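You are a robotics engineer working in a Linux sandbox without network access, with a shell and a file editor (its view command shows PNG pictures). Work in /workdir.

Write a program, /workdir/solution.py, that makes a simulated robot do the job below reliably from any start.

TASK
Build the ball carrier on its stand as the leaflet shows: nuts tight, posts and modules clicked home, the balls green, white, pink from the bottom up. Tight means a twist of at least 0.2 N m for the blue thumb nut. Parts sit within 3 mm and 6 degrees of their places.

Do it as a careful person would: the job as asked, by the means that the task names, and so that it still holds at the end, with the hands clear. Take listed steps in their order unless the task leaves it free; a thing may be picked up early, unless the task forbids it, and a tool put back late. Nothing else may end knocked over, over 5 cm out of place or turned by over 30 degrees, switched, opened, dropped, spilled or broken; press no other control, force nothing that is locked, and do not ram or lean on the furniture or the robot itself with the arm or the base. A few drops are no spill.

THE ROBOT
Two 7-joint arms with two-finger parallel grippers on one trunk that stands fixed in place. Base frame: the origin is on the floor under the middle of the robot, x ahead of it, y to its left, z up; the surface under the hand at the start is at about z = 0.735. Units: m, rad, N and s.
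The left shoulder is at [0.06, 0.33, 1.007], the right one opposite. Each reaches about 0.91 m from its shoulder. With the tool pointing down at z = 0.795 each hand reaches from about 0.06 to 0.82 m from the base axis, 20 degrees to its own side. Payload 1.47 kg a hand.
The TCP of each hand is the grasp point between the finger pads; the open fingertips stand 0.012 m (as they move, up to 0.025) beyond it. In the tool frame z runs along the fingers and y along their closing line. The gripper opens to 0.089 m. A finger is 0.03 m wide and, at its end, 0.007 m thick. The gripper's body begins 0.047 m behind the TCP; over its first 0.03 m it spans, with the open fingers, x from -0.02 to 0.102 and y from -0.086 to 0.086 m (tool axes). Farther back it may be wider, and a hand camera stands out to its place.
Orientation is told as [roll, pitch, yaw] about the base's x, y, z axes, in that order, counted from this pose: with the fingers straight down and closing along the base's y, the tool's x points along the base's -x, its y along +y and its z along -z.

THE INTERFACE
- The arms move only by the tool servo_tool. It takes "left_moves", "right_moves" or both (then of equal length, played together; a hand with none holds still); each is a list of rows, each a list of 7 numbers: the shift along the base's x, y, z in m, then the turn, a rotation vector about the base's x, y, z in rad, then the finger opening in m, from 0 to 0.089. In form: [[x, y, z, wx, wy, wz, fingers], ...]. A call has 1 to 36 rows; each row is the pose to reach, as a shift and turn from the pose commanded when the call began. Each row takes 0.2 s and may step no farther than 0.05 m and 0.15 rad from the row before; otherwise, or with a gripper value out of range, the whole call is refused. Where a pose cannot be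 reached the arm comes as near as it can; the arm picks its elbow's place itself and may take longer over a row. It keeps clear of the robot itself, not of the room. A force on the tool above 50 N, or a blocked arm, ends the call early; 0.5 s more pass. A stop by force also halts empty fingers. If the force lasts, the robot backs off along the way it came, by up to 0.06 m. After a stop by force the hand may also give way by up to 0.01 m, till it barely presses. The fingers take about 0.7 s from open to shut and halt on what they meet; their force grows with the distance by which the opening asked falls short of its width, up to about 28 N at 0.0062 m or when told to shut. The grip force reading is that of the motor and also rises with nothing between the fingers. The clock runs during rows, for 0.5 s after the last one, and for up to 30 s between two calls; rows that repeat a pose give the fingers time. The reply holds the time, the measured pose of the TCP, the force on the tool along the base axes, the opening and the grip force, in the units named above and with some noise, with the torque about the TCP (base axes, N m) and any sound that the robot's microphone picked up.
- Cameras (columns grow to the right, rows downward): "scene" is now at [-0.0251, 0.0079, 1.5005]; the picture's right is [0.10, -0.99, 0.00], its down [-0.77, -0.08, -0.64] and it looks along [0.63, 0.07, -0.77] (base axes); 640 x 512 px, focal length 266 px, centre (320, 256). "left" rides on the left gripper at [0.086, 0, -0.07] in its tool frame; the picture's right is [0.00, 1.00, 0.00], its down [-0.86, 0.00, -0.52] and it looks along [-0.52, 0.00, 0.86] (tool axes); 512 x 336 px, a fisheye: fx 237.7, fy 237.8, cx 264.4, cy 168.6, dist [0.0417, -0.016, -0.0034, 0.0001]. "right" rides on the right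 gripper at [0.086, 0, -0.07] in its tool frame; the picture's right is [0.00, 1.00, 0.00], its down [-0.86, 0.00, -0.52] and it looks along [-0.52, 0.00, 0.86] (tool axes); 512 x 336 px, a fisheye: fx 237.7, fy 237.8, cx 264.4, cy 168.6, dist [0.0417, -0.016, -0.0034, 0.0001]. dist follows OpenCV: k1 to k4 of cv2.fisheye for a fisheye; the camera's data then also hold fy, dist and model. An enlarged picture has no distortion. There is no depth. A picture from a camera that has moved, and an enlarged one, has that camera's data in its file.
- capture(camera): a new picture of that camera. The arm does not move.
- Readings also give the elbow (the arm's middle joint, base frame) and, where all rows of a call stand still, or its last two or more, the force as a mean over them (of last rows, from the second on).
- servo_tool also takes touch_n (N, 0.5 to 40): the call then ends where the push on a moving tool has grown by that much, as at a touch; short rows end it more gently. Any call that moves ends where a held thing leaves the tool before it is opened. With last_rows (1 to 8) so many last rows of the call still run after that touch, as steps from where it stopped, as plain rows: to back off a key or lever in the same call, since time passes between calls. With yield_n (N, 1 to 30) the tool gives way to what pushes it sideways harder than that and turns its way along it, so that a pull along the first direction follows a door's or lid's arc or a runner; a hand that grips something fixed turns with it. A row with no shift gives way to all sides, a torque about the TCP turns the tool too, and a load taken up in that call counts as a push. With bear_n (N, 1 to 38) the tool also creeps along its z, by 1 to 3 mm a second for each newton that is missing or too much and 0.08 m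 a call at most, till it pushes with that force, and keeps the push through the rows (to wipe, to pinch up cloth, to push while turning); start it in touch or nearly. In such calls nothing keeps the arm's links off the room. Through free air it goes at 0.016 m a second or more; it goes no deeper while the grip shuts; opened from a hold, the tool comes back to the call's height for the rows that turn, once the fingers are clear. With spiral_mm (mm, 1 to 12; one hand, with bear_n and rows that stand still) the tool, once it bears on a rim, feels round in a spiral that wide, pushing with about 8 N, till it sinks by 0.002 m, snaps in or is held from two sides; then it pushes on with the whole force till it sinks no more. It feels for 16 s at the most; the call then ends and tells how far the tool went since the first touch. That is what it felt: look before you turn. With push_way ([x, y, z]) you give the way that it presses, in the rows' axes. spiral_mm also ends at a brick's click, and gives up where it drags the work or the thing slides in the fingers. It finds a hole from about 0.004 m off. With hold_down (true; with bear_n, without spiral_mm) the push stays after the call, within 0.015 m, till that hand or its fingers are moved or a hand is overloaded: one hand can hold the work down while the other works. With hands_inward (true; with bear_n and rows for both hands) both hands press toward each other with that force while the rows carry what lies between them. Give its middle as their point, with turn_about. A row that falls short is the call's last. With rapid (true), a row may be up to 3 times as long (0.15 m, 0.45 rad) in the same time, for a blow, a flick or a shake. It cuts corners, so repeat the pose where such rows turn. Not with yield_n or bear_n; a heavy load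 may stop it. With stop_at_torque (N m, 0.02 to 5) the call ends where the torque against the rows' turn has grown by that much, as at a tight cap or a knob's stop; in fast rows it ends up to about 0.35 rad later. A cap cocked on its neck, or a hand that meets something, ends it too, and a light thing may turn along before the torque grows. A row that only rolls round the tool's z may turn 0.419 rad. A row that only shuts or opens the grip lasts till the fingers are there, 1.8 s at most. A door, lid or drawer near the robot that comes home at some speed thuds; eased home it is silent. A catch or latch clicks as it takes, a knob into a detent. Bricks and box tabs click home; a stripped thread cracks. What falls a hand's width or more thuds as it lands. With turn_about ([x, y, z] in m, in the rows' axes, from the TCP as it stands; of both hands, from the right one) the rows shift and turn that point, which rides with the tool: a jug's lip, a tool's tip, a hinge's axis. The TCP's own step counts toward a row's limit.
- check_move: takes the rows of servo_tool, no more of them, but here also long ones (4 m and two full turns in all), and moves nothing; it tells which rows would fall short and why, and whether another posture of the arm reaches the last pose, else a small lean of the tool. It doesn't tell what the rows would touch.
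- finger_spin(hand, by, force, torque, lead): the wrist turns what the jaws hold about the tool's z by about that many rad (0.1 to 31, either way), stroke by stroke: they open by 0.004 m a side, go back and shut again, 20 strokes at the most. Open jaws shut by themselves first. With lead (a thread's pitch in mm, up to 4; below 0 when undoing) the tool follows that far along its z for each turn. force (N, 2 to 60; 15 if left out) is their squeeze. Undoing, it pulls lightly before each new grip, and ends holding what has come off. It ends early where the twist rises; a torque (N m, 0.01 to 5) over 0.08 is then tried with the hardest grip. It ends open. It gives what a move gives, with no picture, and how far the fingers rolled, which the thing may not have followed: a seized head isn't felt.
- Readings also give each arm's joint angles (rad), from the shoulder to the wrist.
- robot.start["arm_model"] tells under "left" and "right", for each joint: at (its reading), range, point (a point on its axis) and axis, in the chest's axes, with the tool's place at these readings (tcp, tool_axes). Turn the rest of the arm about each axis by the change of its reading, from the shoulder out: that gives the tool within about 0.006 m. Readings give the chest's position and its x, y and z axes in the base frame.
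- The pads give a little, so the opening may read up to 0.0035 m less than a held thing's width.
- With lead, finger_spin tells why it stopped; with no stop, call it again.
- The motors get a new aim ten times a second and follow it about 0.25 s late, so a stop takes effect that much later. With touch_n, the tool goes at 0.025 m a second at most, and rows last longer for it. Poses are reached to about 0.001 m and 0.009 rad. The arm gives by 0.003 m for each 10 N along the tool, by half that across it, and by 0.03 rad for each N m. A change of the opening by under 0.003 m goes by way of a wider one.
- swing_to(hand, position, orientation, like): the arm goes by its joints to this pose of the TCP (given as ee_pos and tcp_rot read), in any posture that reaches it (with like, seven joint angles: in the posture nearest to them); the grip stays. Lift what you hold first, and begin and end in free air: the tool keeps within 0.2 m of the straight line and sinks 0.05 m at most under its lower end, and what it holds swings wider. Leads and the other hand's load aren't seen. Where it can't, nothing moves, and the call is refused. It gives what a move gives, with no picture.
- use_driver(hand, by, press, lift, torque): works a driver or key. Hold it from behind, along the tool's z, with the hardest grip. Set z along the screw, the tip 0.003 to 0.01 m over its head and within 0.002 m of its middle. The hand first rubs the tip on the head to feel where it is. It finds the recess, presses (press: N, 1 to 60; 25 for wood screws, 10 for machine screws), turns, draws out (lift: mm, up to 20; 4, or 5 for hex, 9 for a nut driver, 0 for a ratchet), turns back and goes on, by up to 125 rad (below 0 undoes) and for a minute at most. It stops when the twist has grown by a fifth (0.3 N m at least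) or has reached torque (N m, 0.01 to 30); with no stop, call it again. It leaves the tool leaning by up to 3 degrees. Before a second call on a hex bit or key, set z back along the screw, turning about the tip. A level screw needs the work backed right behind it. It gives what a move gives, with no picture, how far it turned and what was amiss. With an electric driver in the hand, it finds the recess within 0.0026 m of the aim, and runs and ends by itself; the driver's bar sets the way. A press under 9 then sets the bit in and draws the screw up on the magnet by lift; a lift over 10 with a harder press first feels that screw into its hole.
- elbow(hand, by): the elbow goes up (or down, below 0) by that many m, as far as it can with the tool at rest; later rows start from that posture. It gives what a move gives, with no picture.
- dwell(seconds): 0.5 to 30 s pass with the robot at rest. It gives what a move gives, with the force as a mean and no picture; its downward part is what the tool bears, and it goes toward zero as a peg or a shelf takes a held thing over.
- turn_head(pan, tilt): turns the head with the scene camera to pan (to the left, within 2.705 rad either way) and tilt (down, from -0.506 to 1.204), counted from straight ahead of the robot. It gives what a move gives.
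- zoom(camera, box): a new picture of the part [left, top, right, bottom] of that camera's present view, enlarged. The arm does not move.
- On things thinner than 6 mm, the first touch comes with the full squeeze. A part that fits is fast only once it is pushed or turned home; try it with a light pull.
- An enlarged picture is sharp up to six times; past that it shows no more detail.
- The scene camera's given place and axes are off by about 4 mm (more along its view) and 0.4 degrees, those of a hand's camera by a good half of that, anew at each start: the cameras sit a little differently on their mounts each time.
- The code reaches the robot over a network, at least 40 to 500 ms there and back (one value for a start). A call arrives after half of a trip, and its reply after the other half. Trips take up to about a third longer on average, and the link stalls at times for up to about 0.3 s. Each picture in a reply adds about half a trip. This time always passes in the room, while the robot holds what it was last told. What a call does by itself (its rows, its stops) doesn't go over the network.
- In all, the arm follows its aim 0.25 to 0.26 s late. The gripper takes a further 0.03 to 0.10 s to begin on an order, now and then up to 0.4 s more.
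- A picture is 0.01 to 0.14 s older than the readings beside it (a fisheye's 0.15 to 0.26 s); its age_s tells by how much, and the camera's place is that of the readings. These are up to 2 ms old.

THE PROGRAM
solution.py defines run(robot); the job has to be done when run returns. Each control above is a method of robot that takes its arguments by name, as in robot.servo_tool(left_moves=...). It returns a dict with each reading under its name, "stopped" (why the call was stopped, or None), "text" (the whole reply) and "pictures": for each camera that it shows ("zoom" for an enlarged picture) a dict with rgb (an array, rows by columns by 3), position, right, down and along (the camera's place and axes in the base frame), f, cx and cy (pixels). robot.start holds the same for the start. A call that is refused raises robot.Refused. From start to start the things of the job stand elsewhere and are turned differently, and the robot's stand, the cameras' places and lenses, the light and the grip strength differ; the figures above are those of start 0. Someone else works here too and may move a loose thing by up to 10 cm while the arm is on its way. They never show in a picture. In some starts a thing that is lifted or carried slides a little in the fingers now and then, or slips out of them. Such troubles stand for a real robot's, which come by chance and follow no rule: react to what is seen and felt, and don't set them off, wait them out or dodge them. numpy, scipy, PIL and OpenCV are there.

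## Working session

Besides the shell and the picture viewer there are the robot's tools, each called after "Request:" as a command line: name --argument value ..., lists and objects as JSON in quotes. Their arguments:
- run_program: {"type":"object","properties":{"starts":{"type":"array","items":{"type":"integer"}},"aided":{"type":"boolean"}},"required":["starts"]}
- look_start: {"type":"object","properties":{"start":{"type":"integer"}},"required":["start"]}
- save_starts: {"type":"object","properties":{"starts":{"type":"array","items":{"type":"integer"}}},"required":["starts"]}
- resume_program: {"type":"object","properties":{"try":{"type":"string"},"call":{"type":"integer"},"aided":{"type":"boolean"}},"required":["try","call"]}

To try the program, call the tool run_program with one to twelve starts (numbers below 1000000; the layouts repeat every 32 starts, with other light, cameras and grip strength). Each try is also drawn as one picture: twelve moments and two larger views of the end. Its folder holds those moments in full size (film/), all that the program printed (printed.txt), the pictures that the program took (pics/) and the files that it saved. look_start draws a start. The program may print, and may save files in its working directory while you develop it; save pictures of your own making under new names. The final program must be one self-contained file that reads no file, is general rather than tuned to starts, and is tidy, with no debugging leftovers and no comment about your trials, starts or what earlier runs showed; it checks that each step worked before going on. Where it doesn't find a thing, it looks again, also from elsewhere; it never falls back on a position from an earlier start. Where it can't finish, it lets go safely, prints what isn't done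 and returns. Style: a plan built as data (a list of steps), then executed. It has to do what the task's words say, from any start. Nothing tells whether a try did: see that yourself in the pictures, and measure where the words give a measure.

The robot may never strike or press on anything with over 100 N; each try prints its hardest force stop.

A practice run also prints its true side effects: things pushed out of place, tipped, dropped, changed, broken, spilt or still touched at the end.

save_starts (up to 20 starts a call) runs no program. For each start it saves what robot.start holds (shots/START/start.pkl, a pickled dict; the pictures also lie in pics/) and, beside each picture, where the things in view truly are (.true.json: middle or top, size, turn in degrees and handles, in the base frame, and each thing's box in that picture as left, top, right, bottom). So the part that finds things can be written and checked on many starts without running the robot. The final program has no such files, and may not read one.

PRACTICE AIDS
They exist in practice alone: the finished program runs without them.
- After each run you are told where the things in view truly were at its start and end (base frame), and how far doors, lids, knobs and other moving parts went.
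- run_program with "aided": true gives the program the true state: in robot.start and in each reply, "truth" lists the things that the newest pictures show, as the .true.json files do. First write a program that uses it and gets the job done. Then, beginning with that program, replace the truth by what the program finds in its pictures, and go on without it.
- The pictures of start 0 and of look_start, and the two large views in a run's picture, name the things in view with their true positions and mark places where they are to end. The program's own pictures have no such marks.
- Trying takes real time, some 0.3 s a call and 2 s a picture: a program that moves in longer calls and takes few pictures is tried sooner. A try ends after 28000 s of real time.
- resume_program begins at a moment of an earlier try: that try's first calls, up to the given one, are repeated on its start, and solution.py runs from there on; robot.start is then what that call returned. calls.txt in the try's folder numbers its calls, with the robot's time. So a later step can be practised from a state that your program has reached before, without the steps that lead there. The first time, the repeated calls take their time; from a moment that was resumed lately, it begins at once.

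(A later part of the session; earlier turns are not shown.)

```bash
cd /workdir; cat src/85_choosing.py
```

```text
# ---------------------------------------------------------------- choosing

EASY = 2.0          # a move that costs less leaves room for error
AWKWARD = 4.5       # a move that costs more is worth some preparation
RIGHTING = 20       # what it adds to a move's cost to turn a part up
FINGER_ROOM = {"nut": 8 * MM}       # how far above the bench a small part that was turned over may be let go
ROOM = 0.045        # the clear bench that a part is best set down with, on every side


class Planner:
    """Decides which hand moves which part where."""

    def __init__(self, world, arms):
        self.world, self.arms = world, arms
        self.passed = {}            # where each part lay when it was found to be out of the way
        self.cleared = Counter()    # how often each part has been set aside for each step

    def carrier(self, index):
        """The carrier as it will be when the plan has come to that step."""
        return np.vstack([self.world.one("stand").skin]
                         + [apply(step.target(self.world), SHAPES[step.part].skin) for step in PLAN[:index]])

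    def cloud_at(self, index, *left_out):
        """All that will stand on the bench when the plan has come to that step."""
        return np.vstack([self.carrier(index)] + [
            thing.skin for thing in self.world.standing(*left_out)
            if thing.state == "fixed" or thing.state == "loose" and turn_of(thing.name) >= index])

    def fetch(self, step, without=None, bound=np.inf):
        """The cheapest way to bring a part straight to the carrier; the nearer part if two are alike."""
        best, berth = None, step.berth(self.world)
        for thing in sorted(self.world.named(step.part, "loose"), key=lambda thing: length(thing.middle - berth.frame[:3, 3])):
            if thing is not without:
                picker = Picker(self.arms, thing, self.world.cloud(thing, without))
                best = picker.best(berth, best.cost - 0.5 if best else bound) or best
        return best

    def endangered(self, step):
        """Loose parts that lie in the carrier's way, or will be hard to take once it has grown."""
        for thing in self.world.things:
            if thing.state != "loose" or thing.name == "post" or turn_of(thing.name) <= PLAN.index(step):
                continue
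            if length(self.passed.get(thing, UP) - thing.middle) < 5 * MM:
                continue
            index = turn_of(thing.name)
            gap = thing.shape.gap(thing.frame, self.carrier(index)[len(SHAPES["stand"].skin):], 0.13)
            if gap < 8 * MM:
                yield thing
                continue
            if gap < 0.13 and not (later := Picker(self.arms, thing, self.cloud_at(index, thing))).best(bound=EASY):
                now = Picker(self.arms, thing, self.world.cloud(thing)).best()
                if now and not later.best(bound=now.cost + 1):
                    yield thing
            self.passed[thing] = thing.middle

    def scene_of(self, step, without=None):
        """A step's part at its place, and those of its kind that are still loose."""
        return np.vstack([apply(step.target(self.world), SHAPES[step.part].skin)]
                         + [thing.skin for thing in self.world.named(step.part, "loose") if thing is not without])

    def neighbours(self, step):
        """The loose parts that lie close to a step's part or to its place, the nearest first."""
        tree = cKDTree(self.scene_of(step)[:, :2])
        distances = {thing: tree.query(thing.skin[:, :2])[0].min()
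                     for thing in self.world.things if thing.state == "loose" and thing.name != "post"}
        return [thing for thing in sorted(distances, key=distances.get) if distances[thing] < 0.095]

    def preparations(self, step, cost):
        """Parts that are worth setting aside before a step of that cost, each with what that may cost."""
        neighbours = self.neighbours(step)
        for thing in neighbours:
            if self.fetch(step, thing, min(cost - 2.5, 2 * AWKWARD)):
                yield thing, max(cost, 3 * AWKWARD)
        for thing in neighbours:
            if thing.name == step.part:
                yield thing, 1.3 * cost - 3.4
        for thing in neighbours:
            if thing.name != step.part and cost > 4 * AWKWARD:
                yield thing, cost

    def clear_spots(self, thing, step, view, cloud, rest):
        """Poses for a part that rests in that way on bare bench and well away from the work, the roomiest first."""
        stand = self.world.one("stand").frame
        grid = level_grid(stand[:3, 3] + [-0.1, 0.03, 0], (0.17, 0.44), 0.02).reshape(-1, 3)
        wider = level_grid(stand[:3, 3] + [-0.1, 0.03, 0], (0.25, 0.52), 0.01)
        tree = cKDTree(np.vstack([cloud, wider[~view.over_bench(wider) & view.shows(wider)]])[:, :2])
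        work = cKDTree(np.vstack([self.carrier(len(PLAN)), self.scene_of(step, thing)])[:, :2])
        lying = resting(thing.name, rest)
        folds = folds_of(thing.name, lying)
        rim = contour(*apply(lying, thing.shape.hull).max(0)[:2], 0.01, 0.012)[0]
        spots = []
        for yaw in np.arange(0, 2 * np.pi / folds, np.pi / 2) if folds else [0.0]:
            points = grid[:, None] + np.vstack([rim, rim / 2]) @ turn(UP * yaw).T
            bare = view.sample(np.full(len(grid), "bench"), points, 1).mean(1)
            vacated = thing.shape.distances(apply(inverse(thing.frame), points)).min(-1) < 0.02
            bare += vacated.mean(1)
            room = np.minimum(tree.query(points[..., :2])[0], 0.6 * work.query(points[..., :2])[0]).min(1)
            reach = np.max([length(grid[:, :2] - arm.shoulder[:2]) for arm in self.arms], 0)
            merit = np.minimum(room, ROOM) - 0.1 * np.maximum(reach - 0.58, 0) - 0.02 * length(grid - thing.middle)
            spots += [(merit[k], pose(grid[k], yaw)) for k in np.flatnonzero((bare > 0.85) & (room > 0.012))]
        chosen = []
        for _, frame in sorted(spots, key=lambda spot: -spot[0]):
            if all(length(frame[:3, 3] - other[:3, 3]) > 0.05 or yaw_of(frame) != yaw_of(other) for other in chosen):
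                chosen.append(frame)
                yield frame @ lying

    def aside(self, thing, step, view, bound=np.inf, rest=UPRIGHT):
        """The cheapest move to a clear spot from which a hand can later fetch the part, and that spot."""
        index = turn_of(thing.name)
        later, berth = self.cloud_at(index, thing), PLAN[index].berth(self.world) if rest == UPRIGHT else None
        picker = Picker(self.arms, thing, self.world.cloud(thing))
        easiest = picker.best(bound=min(bound, 40))
        if not easiest:
            return None, None
        fallen = tilt_of(thing.frame) > 0.5
        least, short = easiest.cost + RIGHTING * fallen, FINGER_ROOM.get(thing.name, 0) * fallen
        if thing.name == "post" and rest == UPRIGHT:
            spots = [frame for frame in self.world.sockets() if self.world.vacant("post", frame, thing)]
        else:
            spots = islice(self.clear_spots(thing, step, view, picker.cloud, rest), 40)
        best = None, None
        for count, frame in enumerate(spots):
            move = picker.best(Berth(moved(frame, UP * short)), min(bound, 2 * least + AWKWARD))
            onward = move and Picker(self.arms, replace(thing, frame=frame), later).best(berth, min(bound - move.cost, 3 * AWKWARD))
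            if onward:
                best, bound = (move, frame), move.cost + onward.cost
            if best[0] and bound < least + 0.5 + 0.3 * count:
                break
        return best

    def clear_away(self, thing, step, view, bound=np.inf, rest=UPRIGHT):
        """The same as aside, unless the part would stay as it is or has been moved twice for this step."""
        move, spot = self.aside(thing, step, view, bound, rest) if self.cleared[step, thing] < 2 else (None, None)
        if not move or length(apply(spot, thing.shape.hull) - apply(thing.frame, thing.shape.hull)).max() < 0.015:
            return None, None
        self.passed[thing] = apply(spot, thing.shape.middle)
        return move, spot

    def pressing(self, thing):
        """A hand and its pose with the closed fingertips on a part's top; or None."""
        top, cloud = apply(thing.frame, UP * thing.shape.high[2]), around(self.world.cloud(thing), thing.middle)
        best, bound = None, 4 * AWKWARD
        for lean, yaw, arm in product((0, 15, -15, 30, -30), range(0, 360, 30), self.arms):
            axes = tool_axes(np.radians(yaw)) @ turn([0, np.radians(lean), 0])
            tool = pose(top - axes[:, 2] * tip_reach(0), rotation=axes)
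            cost = slant_cost(tool) + strain(arm, [tool, moved(tool, UP * 0.02)])
            if cost < bound:
                cost += 4 * crowding(clearance(arm, tool, 0, cloud)) + headroom_cost(arm, tool, 0, cloud)
                best, bound = ((arm, tool), cost) if cost < bound else (best, bound)
        return best

    def rescue(self, thing, step, view):
        """The move that takes a fallen part back toward upright, and the spot where it ends."""
        if thing.name == step.part and (tilt_of(thing.frame) < 0.3 or thing.name == "post"):
            picker = Picker(self.arms, thing, self.world.cloud(thing))
            direct = picker.best(step.berth(self.world), AWKWARD)
            if direct:
                return direct, None
        halfway = [rest for rest in RESTS.get(thing.name, ()) if np.abs(rest).max() == 90 and tilt_of(thing.frame) > 2]
        for rest in [UPRIGHT] + halfway:
            move, spot = self.aside(thing, step, view, rest=rest)
            if move:
                return move, spot
        same = max(RESTS.get(thing.name, [UPRIGHT]), key=lambda rest: resting(thing.name, rest)[2, :3] @ thing.frame[2, :3])
        return self.clear_away(thing, step, view, rest=same)

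    def next_move(self, step, view):
        """The next move toward a step, with the spot on the bench where it ends, if it ends on one."""
        for thing in self.world.things:
            if thing.state == "loose" and thing.astray:
                move, spot = self.rescue(thing, step, view)
                if move:
                    return move, spot
        for thing in self.endangered(step):
            move, spot = self.clear_away(thing, step, view)
            if move:
                return move, spot
        direct = self.fetch(step)
        if direct and (direct.cost < AWKWARD or step.part == "post"):
            return direct, None
        for thing, bound in self.preparations(step, direct.cost if direct else np.inf):
            move, spot = self.clear_away(thing, step, view, bound)
            if move:
                return move, spot
        if direct is None:
            raise Trouble(f"no hand can bring the {step.part}")
        return direct, None
```

```bash
cd /workdir; cat src/90_build.py
```

```text
# ---------------------------------------------------------------- building

MOVES = 24      # the most that one step may take, with all clearing and trying again
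TROUBLES = 9    # the most that may go wrong in one step


class Builder:
    """Works through the plan."""

    def __init__(self, robot):
        self.link, self.world = Link(robot), World()
        self.mover = Mover(self.link, self.world)
        self.lookout = Lookout(self.link, self.world, self.mover)
        self.planner = Planner(self.world, self.mover.arms)
        self.handler = Handler(self.link, self.world, self.mover, self.lookout)
        self.unheard = 0        # joints that were never heard to snap again

    def persist(self, attempt, *arguments):
        """Repeat an attempt till it tells that it is through; after a trouble, get clear first."""
        troubles, pending = 0, False
        for arm in self.mover.arms:
            arm.shunned.clear()
        for _ in range(MOVES):
            try:
                if pending:
                    self.handler.recover()
                    pending = False
                if attempt(*arguments):
                    return
            except (Trouble, self.link.robot.Refused) as trouble:
                log("TROUBLE", trouble)
                troubles, pending = troubles + 1, True
                if troubles >= TROUBLES:
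                    raise Trouble(str(trouble))
        raise Trouble("it took too many moves")

    def unfinished(self):
        return [step for step in PLAN if not self.world.built(step)]

    def advance(self, step):
        """Make the next move toward a step. Tells whether another step is due after that."""
        self.secure()
        if self.unfinished()[:1] == [step]:
            self.move_toward(step)
            self.secure()
        return self.unfinished()[:1] != [step]

    def secure(self):
        """If a joint was heard to come apart, press on the clicked parts, the latest first, till it snaps again."""
        def clicked():
            return [thing for step in PLAN[::-1] if step.joint == "click" and (thing := self.world.built(step))]

        for thing in clicked():
            if self.link.clicks < len(clicked()) and (pressing := self.planner.pressing(thing)):
                self.handler.press(thing, *pressing)
        self.unheard += max(0, len(clicked()) - self.link.clicks)
        self.link.clicks = max(self.link.clicks, len(clicked()))

    def move_toward(self, step):
        """Look round, then mount the step's part, or make room for that, or pick up what has fallen."""
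        world, handler = self.world, self.handler
        self.lookout.refresh()
        place = step.target(world)
        for thing in world.named(step.part, "loose"):
            if step.joint == "thread" and step.fits(thing.frame, place, ENGAGED / MM):
                return self.retighten(thing, step)
            if step.fits(thing.frame, place):
                thing.frame, thing.state, thing.step = place, "built", step
                return
        move, spot = self.planner.next_move(step, self.lookout.view)
        log("MOVE", move.thing.name, move.arm.side, round(np.degrees(np.arcsin((move.thing.frame @ move.pick.tool)[2, 0]))), move.cost, move.thing.frame, "to", spot, move.pick.kind)
        goal = move.thing.frame @ move.pick.tool
        try:
            hold = handler.grip(move)
            goal = (step.berth(world).frame if spot is None else spot) @ move.place.tool
            if spot is None:
                handler.mount(hold, step)
                handler.leave(hold, step)
            else:
                handler.put_down(hold, spot)
                self.planner.cleared[step, move.thing] += 1
        except (Trouble, self.link.robot.Refused):
            if move.thing.state != "lost" and not (handler.hold and not handler.hold.gripped):
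                move.arm.shunned.append(goal)
            raise

    def retighten(self, nut, step):
        """Spin down a nut that sits on its stud already."""
        nut.frame = pose(nut.frame[:3, 3])
        move = Picker(self.mover.arms, nut, self.world.cloud(nut)).best(Berth(nut.frame, spun=True))
        if move is None:
            raise Trouble("no hand can turn the nut")
        hold = self.handler.grip(move)
        self.handler.tighten(hold, step.target(self.world))
        self.handler.leave(hold, step)

    def withdraw(self):
        """Set down whatever is still held, and take both hands away."""
        handler = self.handler
        for action in (handler.recover, handler.abandon, *(partial(self.mover.park, arm) for arm in self.mover.arms)):
            try:
                action()
            except (Trouble, self.link.robot.Refused) as trouble:
                print(f"While getting clear: {trouble}.")


def run(robot):
    builder = Builder(robot)
    try:
        builder.persist(builder.lookout.survey)
        for _ in range(2 * len(PLAN)):
            for step in builder.unfinished()[:1]:
                builder.persist(builder.advance, step)
    except Trouble as trouble:
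        print(f"Stopped, because {trouble}.")
    builder.withdraw()
    missing = [step.part for step in builder.unfinished()]
    print(f"Not mounted: {', '.join(missing)}." if missing else "The ball carrier is built.")
    if builder.unheard:
        print("A post or module may not be clicked home.")
```

```bash
cd /workdir; cat src/50_world.py src/60_plan.py
```

```text
# ------------------------------------------------------- world and planning

LOOK_BACK = 0.07        # how far before a grasp the hand stops to look
LIFT = 0.03             # how far a part goes straight up before it travels
LET_GO = 0.007          # how much the jaws open to leave a part
MARGIN = 0.018          # what a travelling hand keeps from everything
SKIM = 0.003            # how high a part goes while it is drawn out from under another
CRUISE_Z = 0.825        # no empty hand travels lower
RANK_COST = dict.fromkeys(("post", *BALLS), 2.5)    # of each later grip of a part, where that is more than usual
HEIGHT_COST = 25        # how much longer a load's way counts for each metre that it could fall
CHEAP = 0.1             # costs that differ by less count as the same


class Trouble(Exception):
    """A move went wrong; it can be tried again after a fresh look round."""


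@dataclass(eq=False)
class Thing:
    name: str
    frame: np.ndarray
    state: str = "loose"        # or "fixed", "held", "lost", "built"
    examined: bool = False      # it was lost, and has been measured from several sides
    step: object = None         # of the plan, in which it was built in

    @property
    def shape(self):
        return SHAPES[self.name]

    @property
    def middle(self):
        return apply(self.frame, self.shape.middle)

    @property
    def skin(self):
        return apply(self.frame, self.shape.skin)

    @property
    def astray(self):
        """Whether it has fallen over, or onto something."""
        return self.examined and (tilt_of(self.frame) > 0.04 or lowest(self.shape, self.frame) > 2.5 * MM)


class World:
    """What is known to stand on the bench."""

    def __init__(self):
        self.things = []

    def named(self, name, state=None):
        return [thing for thing in self.things if thing.name == name and state in (None, thing.state)]

    def one(self, name):
        return self.named(name)[0]

    def standing(self, *left_out):
        return [thing for thing in self.things if thing.state not in ("held", "lost") and thing not in left_out]

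    def others(self, *left_out):
        return [(thing.shape, thing.frame) for thing in self.standing(*left_out)]

    def cloud(self, *left_out):
        return np.vstack([np.zeros((0, 3))] + [thing.skin for thing in self.standing(*left_out)])

    def vacant(self, name, frame, itself=None):
        """Whether a thing of that name could be at that pose without being, or being in, another."""
        body, middle = apply(frame, SHAPES[name].skin[::5]), apply(frame, SHAPES[name].middle)
        return all(other.shape.gap(other.frame, body, MM) > -6 * MM
                   and (other.name != name or length(other.middle - middle) > 0.015) for other in self.standing(itself))

    def built(self, step):
        """The part that stands on the carrier for a step of the plan, or None."""
        return next((thing for thing in self.things if thing.state == "built" and thing.step is step), None)

    def sockets(self):
        """The poses of posts in their holder."""
        return [self.one("post holder").frame @ pose([x * MM, 0, 0.015]) for x in HOLDER_X]


@dataclass(eq=False)
class Grasp:
    tool: np.ndarray        # in the part's frame
    width: float
    kind: tuple             # grasps of one kind differ only by a symmetry of the part
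    cost: float             # for a poor hold


def holds(name, grip, yaw, roll):
    """Ways to close on a grip: lean, the tool's axes, how far aside and how deep in mm, and a cost.

    A part that may fall over can also be taken from all round, and with the corner of a pad.
    """
    level = tool_axes(np.radians(yaw)) @ turn(np.radians([roll, 0, 0]))
    for lean in (0, -10, 10, -20, 20, -30, 30, -42, 42, -52, 52):
        axes = level @ turn(np.radians([0, lean, 0]))
        slope, steep = abs(axes[2, 0]), -axes[2, 2]
        too_low = grip.floor - (grip.middle[2] - grip.depth * steep - FINGER_HALF * slope)
        aside = np.clip(too_low / slope, 0, grip.play) if lean else 0
        depth = grip.depth - max(0, too_low - aside * slope) / steep
        if depth > 0:
            yield lean, axes, round(aside * np.sign(axes[2, 0]), 2), round(depth, 2), 0
    for lean in range(-170, 190, 10) if name in RESTS and not roll else ():
        axes = level @ turn(np.radians([0, lean, 0]))
        for depth, side in product((9, 6, 3), (0, -1, 1)):
            yield lean, axes, side * (FINGER_HALF - depth), depth, 3 + (9 - depth) ** 2 / 9 + 0.5 * abs(side)


@lru_cache(maxsize=None)
def grasps_of(name):
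    """All the ways to take a part."""
    result = []
    for rank, grip in enumerate(GRIPS[name]):
        tip = tip_reach(grip.width * MM) / MM
        for yaw, roll in product(grip.yaws, grip.rolls):
            family = (rank, yaw % (360 // FOLDS[name]) if name in FOLDS else 0, roll * (name != "wheelset"))
            for lean, axes, aside, depth, cost in holds(name, grip, yaw, roll):
                result.append(Grasp(pose((grip.middle + axes @ [aside, 0, depth - tip]) * MM, rotation=axes),
                                    grip.width * MM, (rank,) if name in BALLS else (*family, lean, aside, depth),
                                    RANK_COST.get(name, 0.4) * rank + cost))
    return result


def slant_cost(tools):
    """A cost for how far tools are from pointing down."""
    lean, roll = np.moveaxis(np.degrees(np.arcsin(np.clip(tools[..., 2, :2], -1, 1))), -1, 0)
    return np.where(tools[..., 2, 2] < -0.45, (lean / 16) ** 2 + (roll / 22) ** 2, np.inf)


def lowest(shape, frame):
    """How high above the bench a shape begins."""
    return (shape.skin @ frame[2, :3]).min() + frame[2, 3] - TABLE_Z


def clearance(arm, tool, opening, cloud, load=None, enough=0.02):
    """How far the hand, the forearm and a load (its shape and pose in the hand) keep from a cloud."""
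    gap = min(enough, apply(tool, HAND_BODY.hull)[:, 2].min() - TABLE_Z)
    gap = hand_shape(round(opening / MM)).gap(tool, cloud, gap)
    if load and gap > 0:
        gap = load[0].gap(tool @ load[1], cloud, min(gap, lowest(load[0], tool @ load[1])))
    posture = arm.posture(tool)
    tall = cloud[cloud[:, 2] > posture.wrist[2] - 0.09] - posture.wrist
    forearm = unit(posture.elbow - posture.wrist)
    beside = tall - np.clip(tall @ forearm, 0, FOREARM)[:, None] * forearm
    return min(gap, length(beside).min(initial=1) - FOREARM_RADIUS)


def around(cloud, point):
    """The part of a cloud that a hand working at the point could meet."""
    return cloud[length(cloud[:, :2] - point[:2]) < 0.15 + 1.5 * (cloud[:, 2] - TABLE_Z)]


def strain(arm, tools):
    """A cost for how near the arm comes to its limits at these poses; infinite beyond them."""
    postures = [arm.posture(tool) for tool in tools]
    other_arm = min(length((point - arm.shoulder * [1, -1, 1])[:2]) for point in (tools[0][:3, 3], postures[0].wrist))
    if other_arm < 0.27 or not all(posture.workable() for posture in postures):
        return np.inf
    failures = sum(length(tools[0][:3, 3] - tool[:3, 3]) < 0.03 and length(turn_between(tools[0], tool)) < 0.4
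                   for tool in arm.shunned)
    return 2 * failures + max(max(0, 1 - posture.slack / 0.035) ** 2 * 3 + max(0, abs(posture.roll - np.pi) - 2.3) * 2
                              + max(0, 0.45 - posture.bend) * 5 for posture in postures)


def crowding(gap):
    return (max(0, 6 * MM - gap) / (2.5 * MM)) ** 2


def blindness(tool, point, cloud):
    """A cost for what stands in the hand camera's line of sight to a point."""
    line = apply(tool, CAMERA[:3, 3]) - point
    tall = cloud[cloud[:, 2] > point[2] + 0.04] - point
    beside = tall - np.clip(tall @ line / (line @ line), 0, 1)[:, None] * line
    return 1 - length(beside).min(initial=0.012) / 0.012


def jaws_fit(grasp, tool, cloud):
    """Whether the closed fingers stay off the bench and off all other things."""
    jaws = jaws_shape(round(grasp.width / MM) + 1)
    return apply(tool, jaws.hull)[:, 2].min() > TABLE_Z + 0.5 * MM and jaws.gap(tool, cloud, MM) > 0.3 * MM


def headroom_cost(arm, tool, opening, cloud):
    """A cost for what keeps a hand from coming straight down to a pose."""
    rises = [rise for rise in (0.04, 0.09, 0.14, 0.19) if tool[2, 3] + rise < cloud[:, 2].max(initial=0) + 0.03]
    return 4 * any(clearance(arm, raised(arm, tool, tool[2, 3] + rise), opening, cloud, enough=6 * MM) < 5 * MM
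                   for rise in rises)


def way_out(thing, cloud):
    """The level shift that best frees a thing from what overhangs it, with a cost for that and for any rubbing."""
    def cost(shift):
        stations = [shift + UP * LIFT / 2, shift + UP * LIFT] + [shift * part + UP * SKIM for part in (0.5, 1) if shift.any()]
        rubbing = sum(np.maximum(0, -thing.shape.gaps(moved(thing.frame, at), cloud, 0)).sum() for at in stations)
        return 6 * np.tanh(rubbing / (0.02 if thing.examined else 0.004)) + shift.any() + 20 * length(shift)

    shifts = [np.zeros(3)]
    if cost(shifts[0]) > 1:
        shifts += [turn(UP * yaw)[:, 0] * far for far in (0.012, 0.025, 0.045) for yaw in np.arange(8) * np.pi / 4]
    return min(((shift, cost(shift)) for shift in shifts), key=lambda way: way[1])


def pick_cost(arm, thing, grasp, cloud, shift):
    """The cost of taking a thing in that way and out by that shift, and the opening with which to come down on it."""
    tool = thing.frame @ grasp.tool
    looking, lifted = backed(tool, LOOK_BACK), moved(tool, shift + UP * LIFT)
    cost = strain(arm, [tool, looking, lifted]) if jaws_fit(grasp, tool, cloud) else np.inf
    if cost == np.inf or hand_shape(round(grasp.width / MM) + 3).gap(tool, thing.skin, MM) < 0:
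        return np.inf, None
    if shift.any() and not jaws_fit(grasp, moved(tool, shift + UP * SKIM), cloud):
        return np.inf, None
    cost += blindness(looking, thing.middle if thing.examined else thing.frame[:3, 3], cloud)
    if thing.name == "post":
        cost += 4 * max(0, 1 - length(apply(inverse(thing.frame) @ looking, CAMERA[:3, 3])[:2]) / 0.045)
    best = np.inf, None
    for spare in (14 * MM, 8 * MM):
        opening = min(grasp.width + spare, OPEN)
        if clearance(arm, tool, opening, cloud, enough=2 * MM) > 1.2 * MM:
            gap = min(clearance(arm, at, opening, cloud, enough=6 * MM)
                      for at in (backed(tool, 5 * MM), backed(tool, 0.03), looking, lifted))
            if gap > 1.5 * MM:
                best = min(best, (cost + crowding(min(gap, (opening - grasp.width) / 2)), opening))
            if gap >= 6 * MM:
                break
    if best[1] is None:
        return best
    return best[0] + max(headroom_cost(arm, at, best[1], cloud) for at in (looking, lifted)), best[1]


def place_cost(arm, grasp, berth, cloud):
    """The cost of bringing a part, held in that way, down to a berth."""
    tool = berth.frame @ grasp.tool
    hover = moved(tool, UP * berth.hover)
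    if berth.spun and length(backed(grasp.tool, 0.1)[:2, 3]) + length(grasp.tool[:2, 3]) > MM:
        return np.inf
    cost = strain(arm, [tool, hover, backed(tool, LOOK_BACK)]) if jaws_fit(grasp, tool, cloud) else np.inf
    opening = min(grasp.width + LET_GO, OPEN)
    if cost == np.inf or clearance(arm, tool, opening, cloud, enough=MM) < 0.5 * MM:
        return np.inf
    poses = [moved(tool, UP * 5 * MM), hover, backed(tool, 0.025), backed(tool, LOOK_BACK)]
    poses += [moved(poses[0], rotation_vector=UP * yaw) for yaw in np.arange(1, 8 * berth.spun) * np.pi / 4]
    gap = min(clearance(arm, at, opening, cloud, enough=6 * MM) for at in poses)
    if gap < MM:
        return np.inf
    return (cost + crowding(gap) + 2.5 * blindness(hover, berth.frame[:3, 3], cloud)
            + headroom_cost(arm, hover, opening, cloud))


@dataclass
class Berth:
    """Where a part is let go, and from how far above it comes down."""
    frame: np.ndarray
    hover: float = 0.03
    spun: bool = False


@dataclass
class Move:
    arm: Arm
    thing: Thing
    pick: Grasp
    opening: float
    place: Grasp
    cost: float


class Picker:
    """The ways for these arms to take one thing out of a cloud, each worked out when first needed."""

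    def __init__(self, arms, thing, cloud):
        self.arms, self.thing, self.cloud = arms, thing, cloud
        self.round_thing = around(cloud, thing.middle)
        self.grasps = grasps_of(thing.name)
        self.tools = np.array([grasp.tool for grasp in self.grasps])
        self.shift, freeing = way_out(thing, self.round_thing)
        self.plain_costs = freeing + slant_cost(thing.frame @ self.tools) + [grasp.cost for grasp in self.grasps]
        self.picks = {}

    def best(self, berth=None, bound=np.inf):
        """The cheapest move under a bound that takes the thing and, if a berth is given, brings it there."""
        best, twins, places = None, {}, {}
        for grasp, slant in zip(self.grasps, slant_cost(berth.frame @ self.tools)) if berth else ():
            if slant < bound:
                twins.setdefault(grasp.kind, []).append((slant, grasp))
        least = {kind: min(slant for slant, _ in each) for kind, each in twins.items()}
        floors = self.plain_costs + [least.get(grasp.kind, np.inf) if berth else 0 for grasp in self.grasps]
        for index, arm in product(np.argsort(floors, kind="stable"), self.arms):
            pick, plain = self.grasps[index], self.plain_costs[index]
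            if floors[index] >= bound - CHEAP:
                break
            if plain + places.get((arm, pick.kind), [0])[0] >= bound - CHEAP:
                continue
            if (arm, pick) not in self.picks:
                self.picks[arm, pick] = pick_cost(arm, self.thing, pick, self.round_thing, self.shift)
            cost, opening = self.picks[arm, pick]
            if floors[index] + cost < bound:
                if (arm, pick.kind) not in places:
                    places[arm, pick.kind] = self.best_place(arm, twins[pick.kind], berth) if berth else (0, pick)
                total = plain + cost + places[arm, pick.kind][0]
                if total < bound:
                    place = places[arm, pick.kind][1] if berth else pick
                    best, bound = Move(arm, self.thing, pick, opening, place, total), total
        return best

    def best_place(self, arm, twins, berth):
        best, cloud = (np.inf, None), around(self.cloud, berth.frame[:3, 3])
        for slant, grasp in sorted(twins, key=lambda twin: twin[0]):
            if slant < best[0] - CHEAP:
                best = min(best, (slant + place_cost(arm, grasp, berth, cloud), grasp), key=lambda one: one[0])
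        return best


def raised(arm, tool, height):
    """The tool lifted to at least that height, and drawn in as far as the arm's reach asks for."""
    tool = moved(tool, UP * max(0, height - tool[2, 3]))
    inward = unit((arm.shoulder - tool[:3, 3]) * [1, 1, 0])
    for _ in range(30):
        if arm.posture(tool).slack > 0.005:
            break
        tool = moved(tool, 0.01 * inward)
    return tool


def route(arm, start, goal, roll, opening, cloud, load=None):
    """Poses that lead from start to goal, clear of the cloud and no higher than need be; or None.

    A load goes round things rather than high over them, but never out beyond all of them.
    """
    line = [start] + arm.sweep(start, goal, roll)
    ends = {0: start, len(line) - 1: goal}
    floor = max(end[2, 3] + LIFT - lowest(load[0], end @ load[1]) for end in (start, goal)) if load else CRUISE_Z
    heights = sorted({start[2, 3], goal[2, 3], *(floor + PACE * np.arange(-4, (1.3 - floor) / PACE))})
    across, lanes = PACE * unit(np.cross(UP, goal[:3, 3] - start[:3, 3])), 4 if load else 0
    inmost = np.min([cloud.min(0, initial=np.inf) + 0.06, start[:3, 3], goal[:3, 3]], 0)[:2] - MM
    first, last = ((place, 0, heights.index(end[2, 3])) for place, end in ends.items())
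    turning = 0.15 * length(turn_between(*line[:2]))

    @lru_cache(maxsize=None)
    def point(place, lane, level):
        return np.array([*line[place][:2, 3], heights[level]]) + across * lane

    @lru_cache(maxsize=None)
    def nearby(place):
        return near(cloud, line[place][:3, 3], 0.36)

    @lru_cache(maxsize=None)
    def station(place, lane, level):
        tool = moved(line[place], point(place, lane, level) - line[place][:3, 3])
        if (place, lane, level) not in (first, last):
            tool = raised(arm, tool, 0)
            too_low = heights[level] < min(floor, ends[place][2, 3] if place in ends and not lane else floor)
            if too_low or lane and any(tool[:2, 3] < inmost) or not arm.posture(tool).workable(0, -1):
                return tool, -np.inf
        return tool, clearance(arm, tool, opening, nearby(place), load, MARGIN)

    def stride(one, other):
        return length(point(*one) - point(*other)) + turning * abs(one[0] - other[0])

    def exposure(stop):
        return HEIGHT_COST * max(0, heights[stop[2]] - floor) if load else 0

    def passable(one, other):
        needed = min(0.6 * MARGIN, stride(one, other) / 2 + MM)
        for end in (first, last):
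            if one[:2] == other[:2] == end[:2]:
                needed = min(station(*end)[1] - 2 * MM, 4 * MM)
        return min(station(*one)[1], station(*other)[1]) >= needed

    queue, visited = [(0, 0, [first, first])], set()
    while queue:
        _, cost, path = heappop(queue)
        stop = path[-1]
        if stop in visited or not passable(*path[-2:]):
            continue
        if stop == last:
            return [station(*each)[0] for each in path[2:]]
        visited.add(stop)
        dread = 30 * (1 - station(*stop)[1] / MARGIN) + exposure(stop)
        for ahead, aside, rise in product((0, 1), (-1, 0, 1), (-1, 0, 1)):
            place, lane, level = onward = stop[0] + ahead, stop[1] + aside, stop[2] + rise
            if onward not in visited and place < len(line) and abs(lane) <= lanes and 0 <= level < len(heights):
                total = cost + stride(stop, onward) * (1 + dread)
                climb = abs(exposure(last) ** 2 - exposure(onward) ** 2) / (2 * HEIGHT_COST)
                heappush(queue, (total + 1.5 * stride(onward, last) + climb, total, path + [onward]))
    return None
# -------------------------------------------------------------------- plan

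@dataclass(frozen=True)
class Step:
    """One part of the leaflet; measures are in mm."""
    part: str
    base: str           # the thing that it is aimed at
    place: tuple        # in the base's frame
    joint: str          # "rest", "click", "thread" or "fall"
    entry: float        # how far above its place it first meets the carrier
    release: float = 0  # how far above its place it is let go
    push: float = 2     # N, with which it may feel for its way in

    @property
    def fastened(self):
        return self.joint in ("click", "thread")

    def target(self, world):
        """The part's final pose, whether or not its base is in place yet."""
        base = world.one(self.base)
        frame = base.frame if base.state in ("fixed", "built") else PLAN[turn_of(self.base)].target(world)
        return frame @ pose(np.multiply(self.place, MM))

    def berth(self, world):
        return Berth(moved(self.target(world), UP * self.release * MM),
                     (self.entry - self.release + 14) * MM, self.joint == "thread")

    def fits(self, frame, place, above=3.5):
        """Whether the part, seen at that pose, is at its place or no more than so far above it."""
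        middle, folds = SHAPES[self.part].middle, FOLDS.get(self.part)
        off = (apply(frame, middle) - apply(place, middle)) / MM
        if self.part in BALLS:
            return length(off) < 13
        frame = straightened(self.part, frame)
        askew = abs(wrap(yaw_of(frame) - yaw_of(place), 2 * np.pi / folds)) if folds else 0
        return length(off[:2]) < 4 and -4 < off[2] < above and max(askew, tilt_of(frame)) < 0.12


PLAN = [
    Step("chassis", "stand", (0, 0, 22), "rest", 9, push=10),
    *[Step("wheelset", "chassis", (x, 0, -11.5), "fall", 11, 5) for x in AXLES_X],
    Step("deck", "chassis", (0, 0, 24), "rest", 22, push=10),
    *[Step("nut", "deck", (x, 0, 10), "thread", 11.6, push=5) for x in STUDS_X],
    Step("headlamp", "deck", (-116, 0, 10), "click", 6),
    Step("motor", "deck", (110, 0, 10), "click", 6),
    Step("battery", "deck", (38, 0, 10), "click", 6, push=5),
    Step("receiver", "deck", (38, 0, 34), "click", 6, push=5),
    *[Step("post", "deck", (RACK_X + x, y, 10), "click", 9.5) for x, y in SQUARE],
    Step("teal frame", "deck", (RACK_X, 0, 80), "fall", 105, 45),
    Step("purple frame", "deck", (RACK_X, 0, 162), "fall", 23, 5),
    Step("green ball", "deck", (RACK_X, 0, 10), "fall", 160, 149),
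    Step("white ball", "deck", (RACK_X, 0, 62), "fall", 108, 97),
    Step("pink ball", "deck", (RACK_X, 0, 114), "fall", 56, 45),
    Step("cross", "deck", (RACK_X, 0, 172), "fall", 13, 5),
]


def turn_of(name):
    """The index of the last step that takes a part of that name."""
    return max(index for index, step in enumerate(PLAN) if step.part == name)
```

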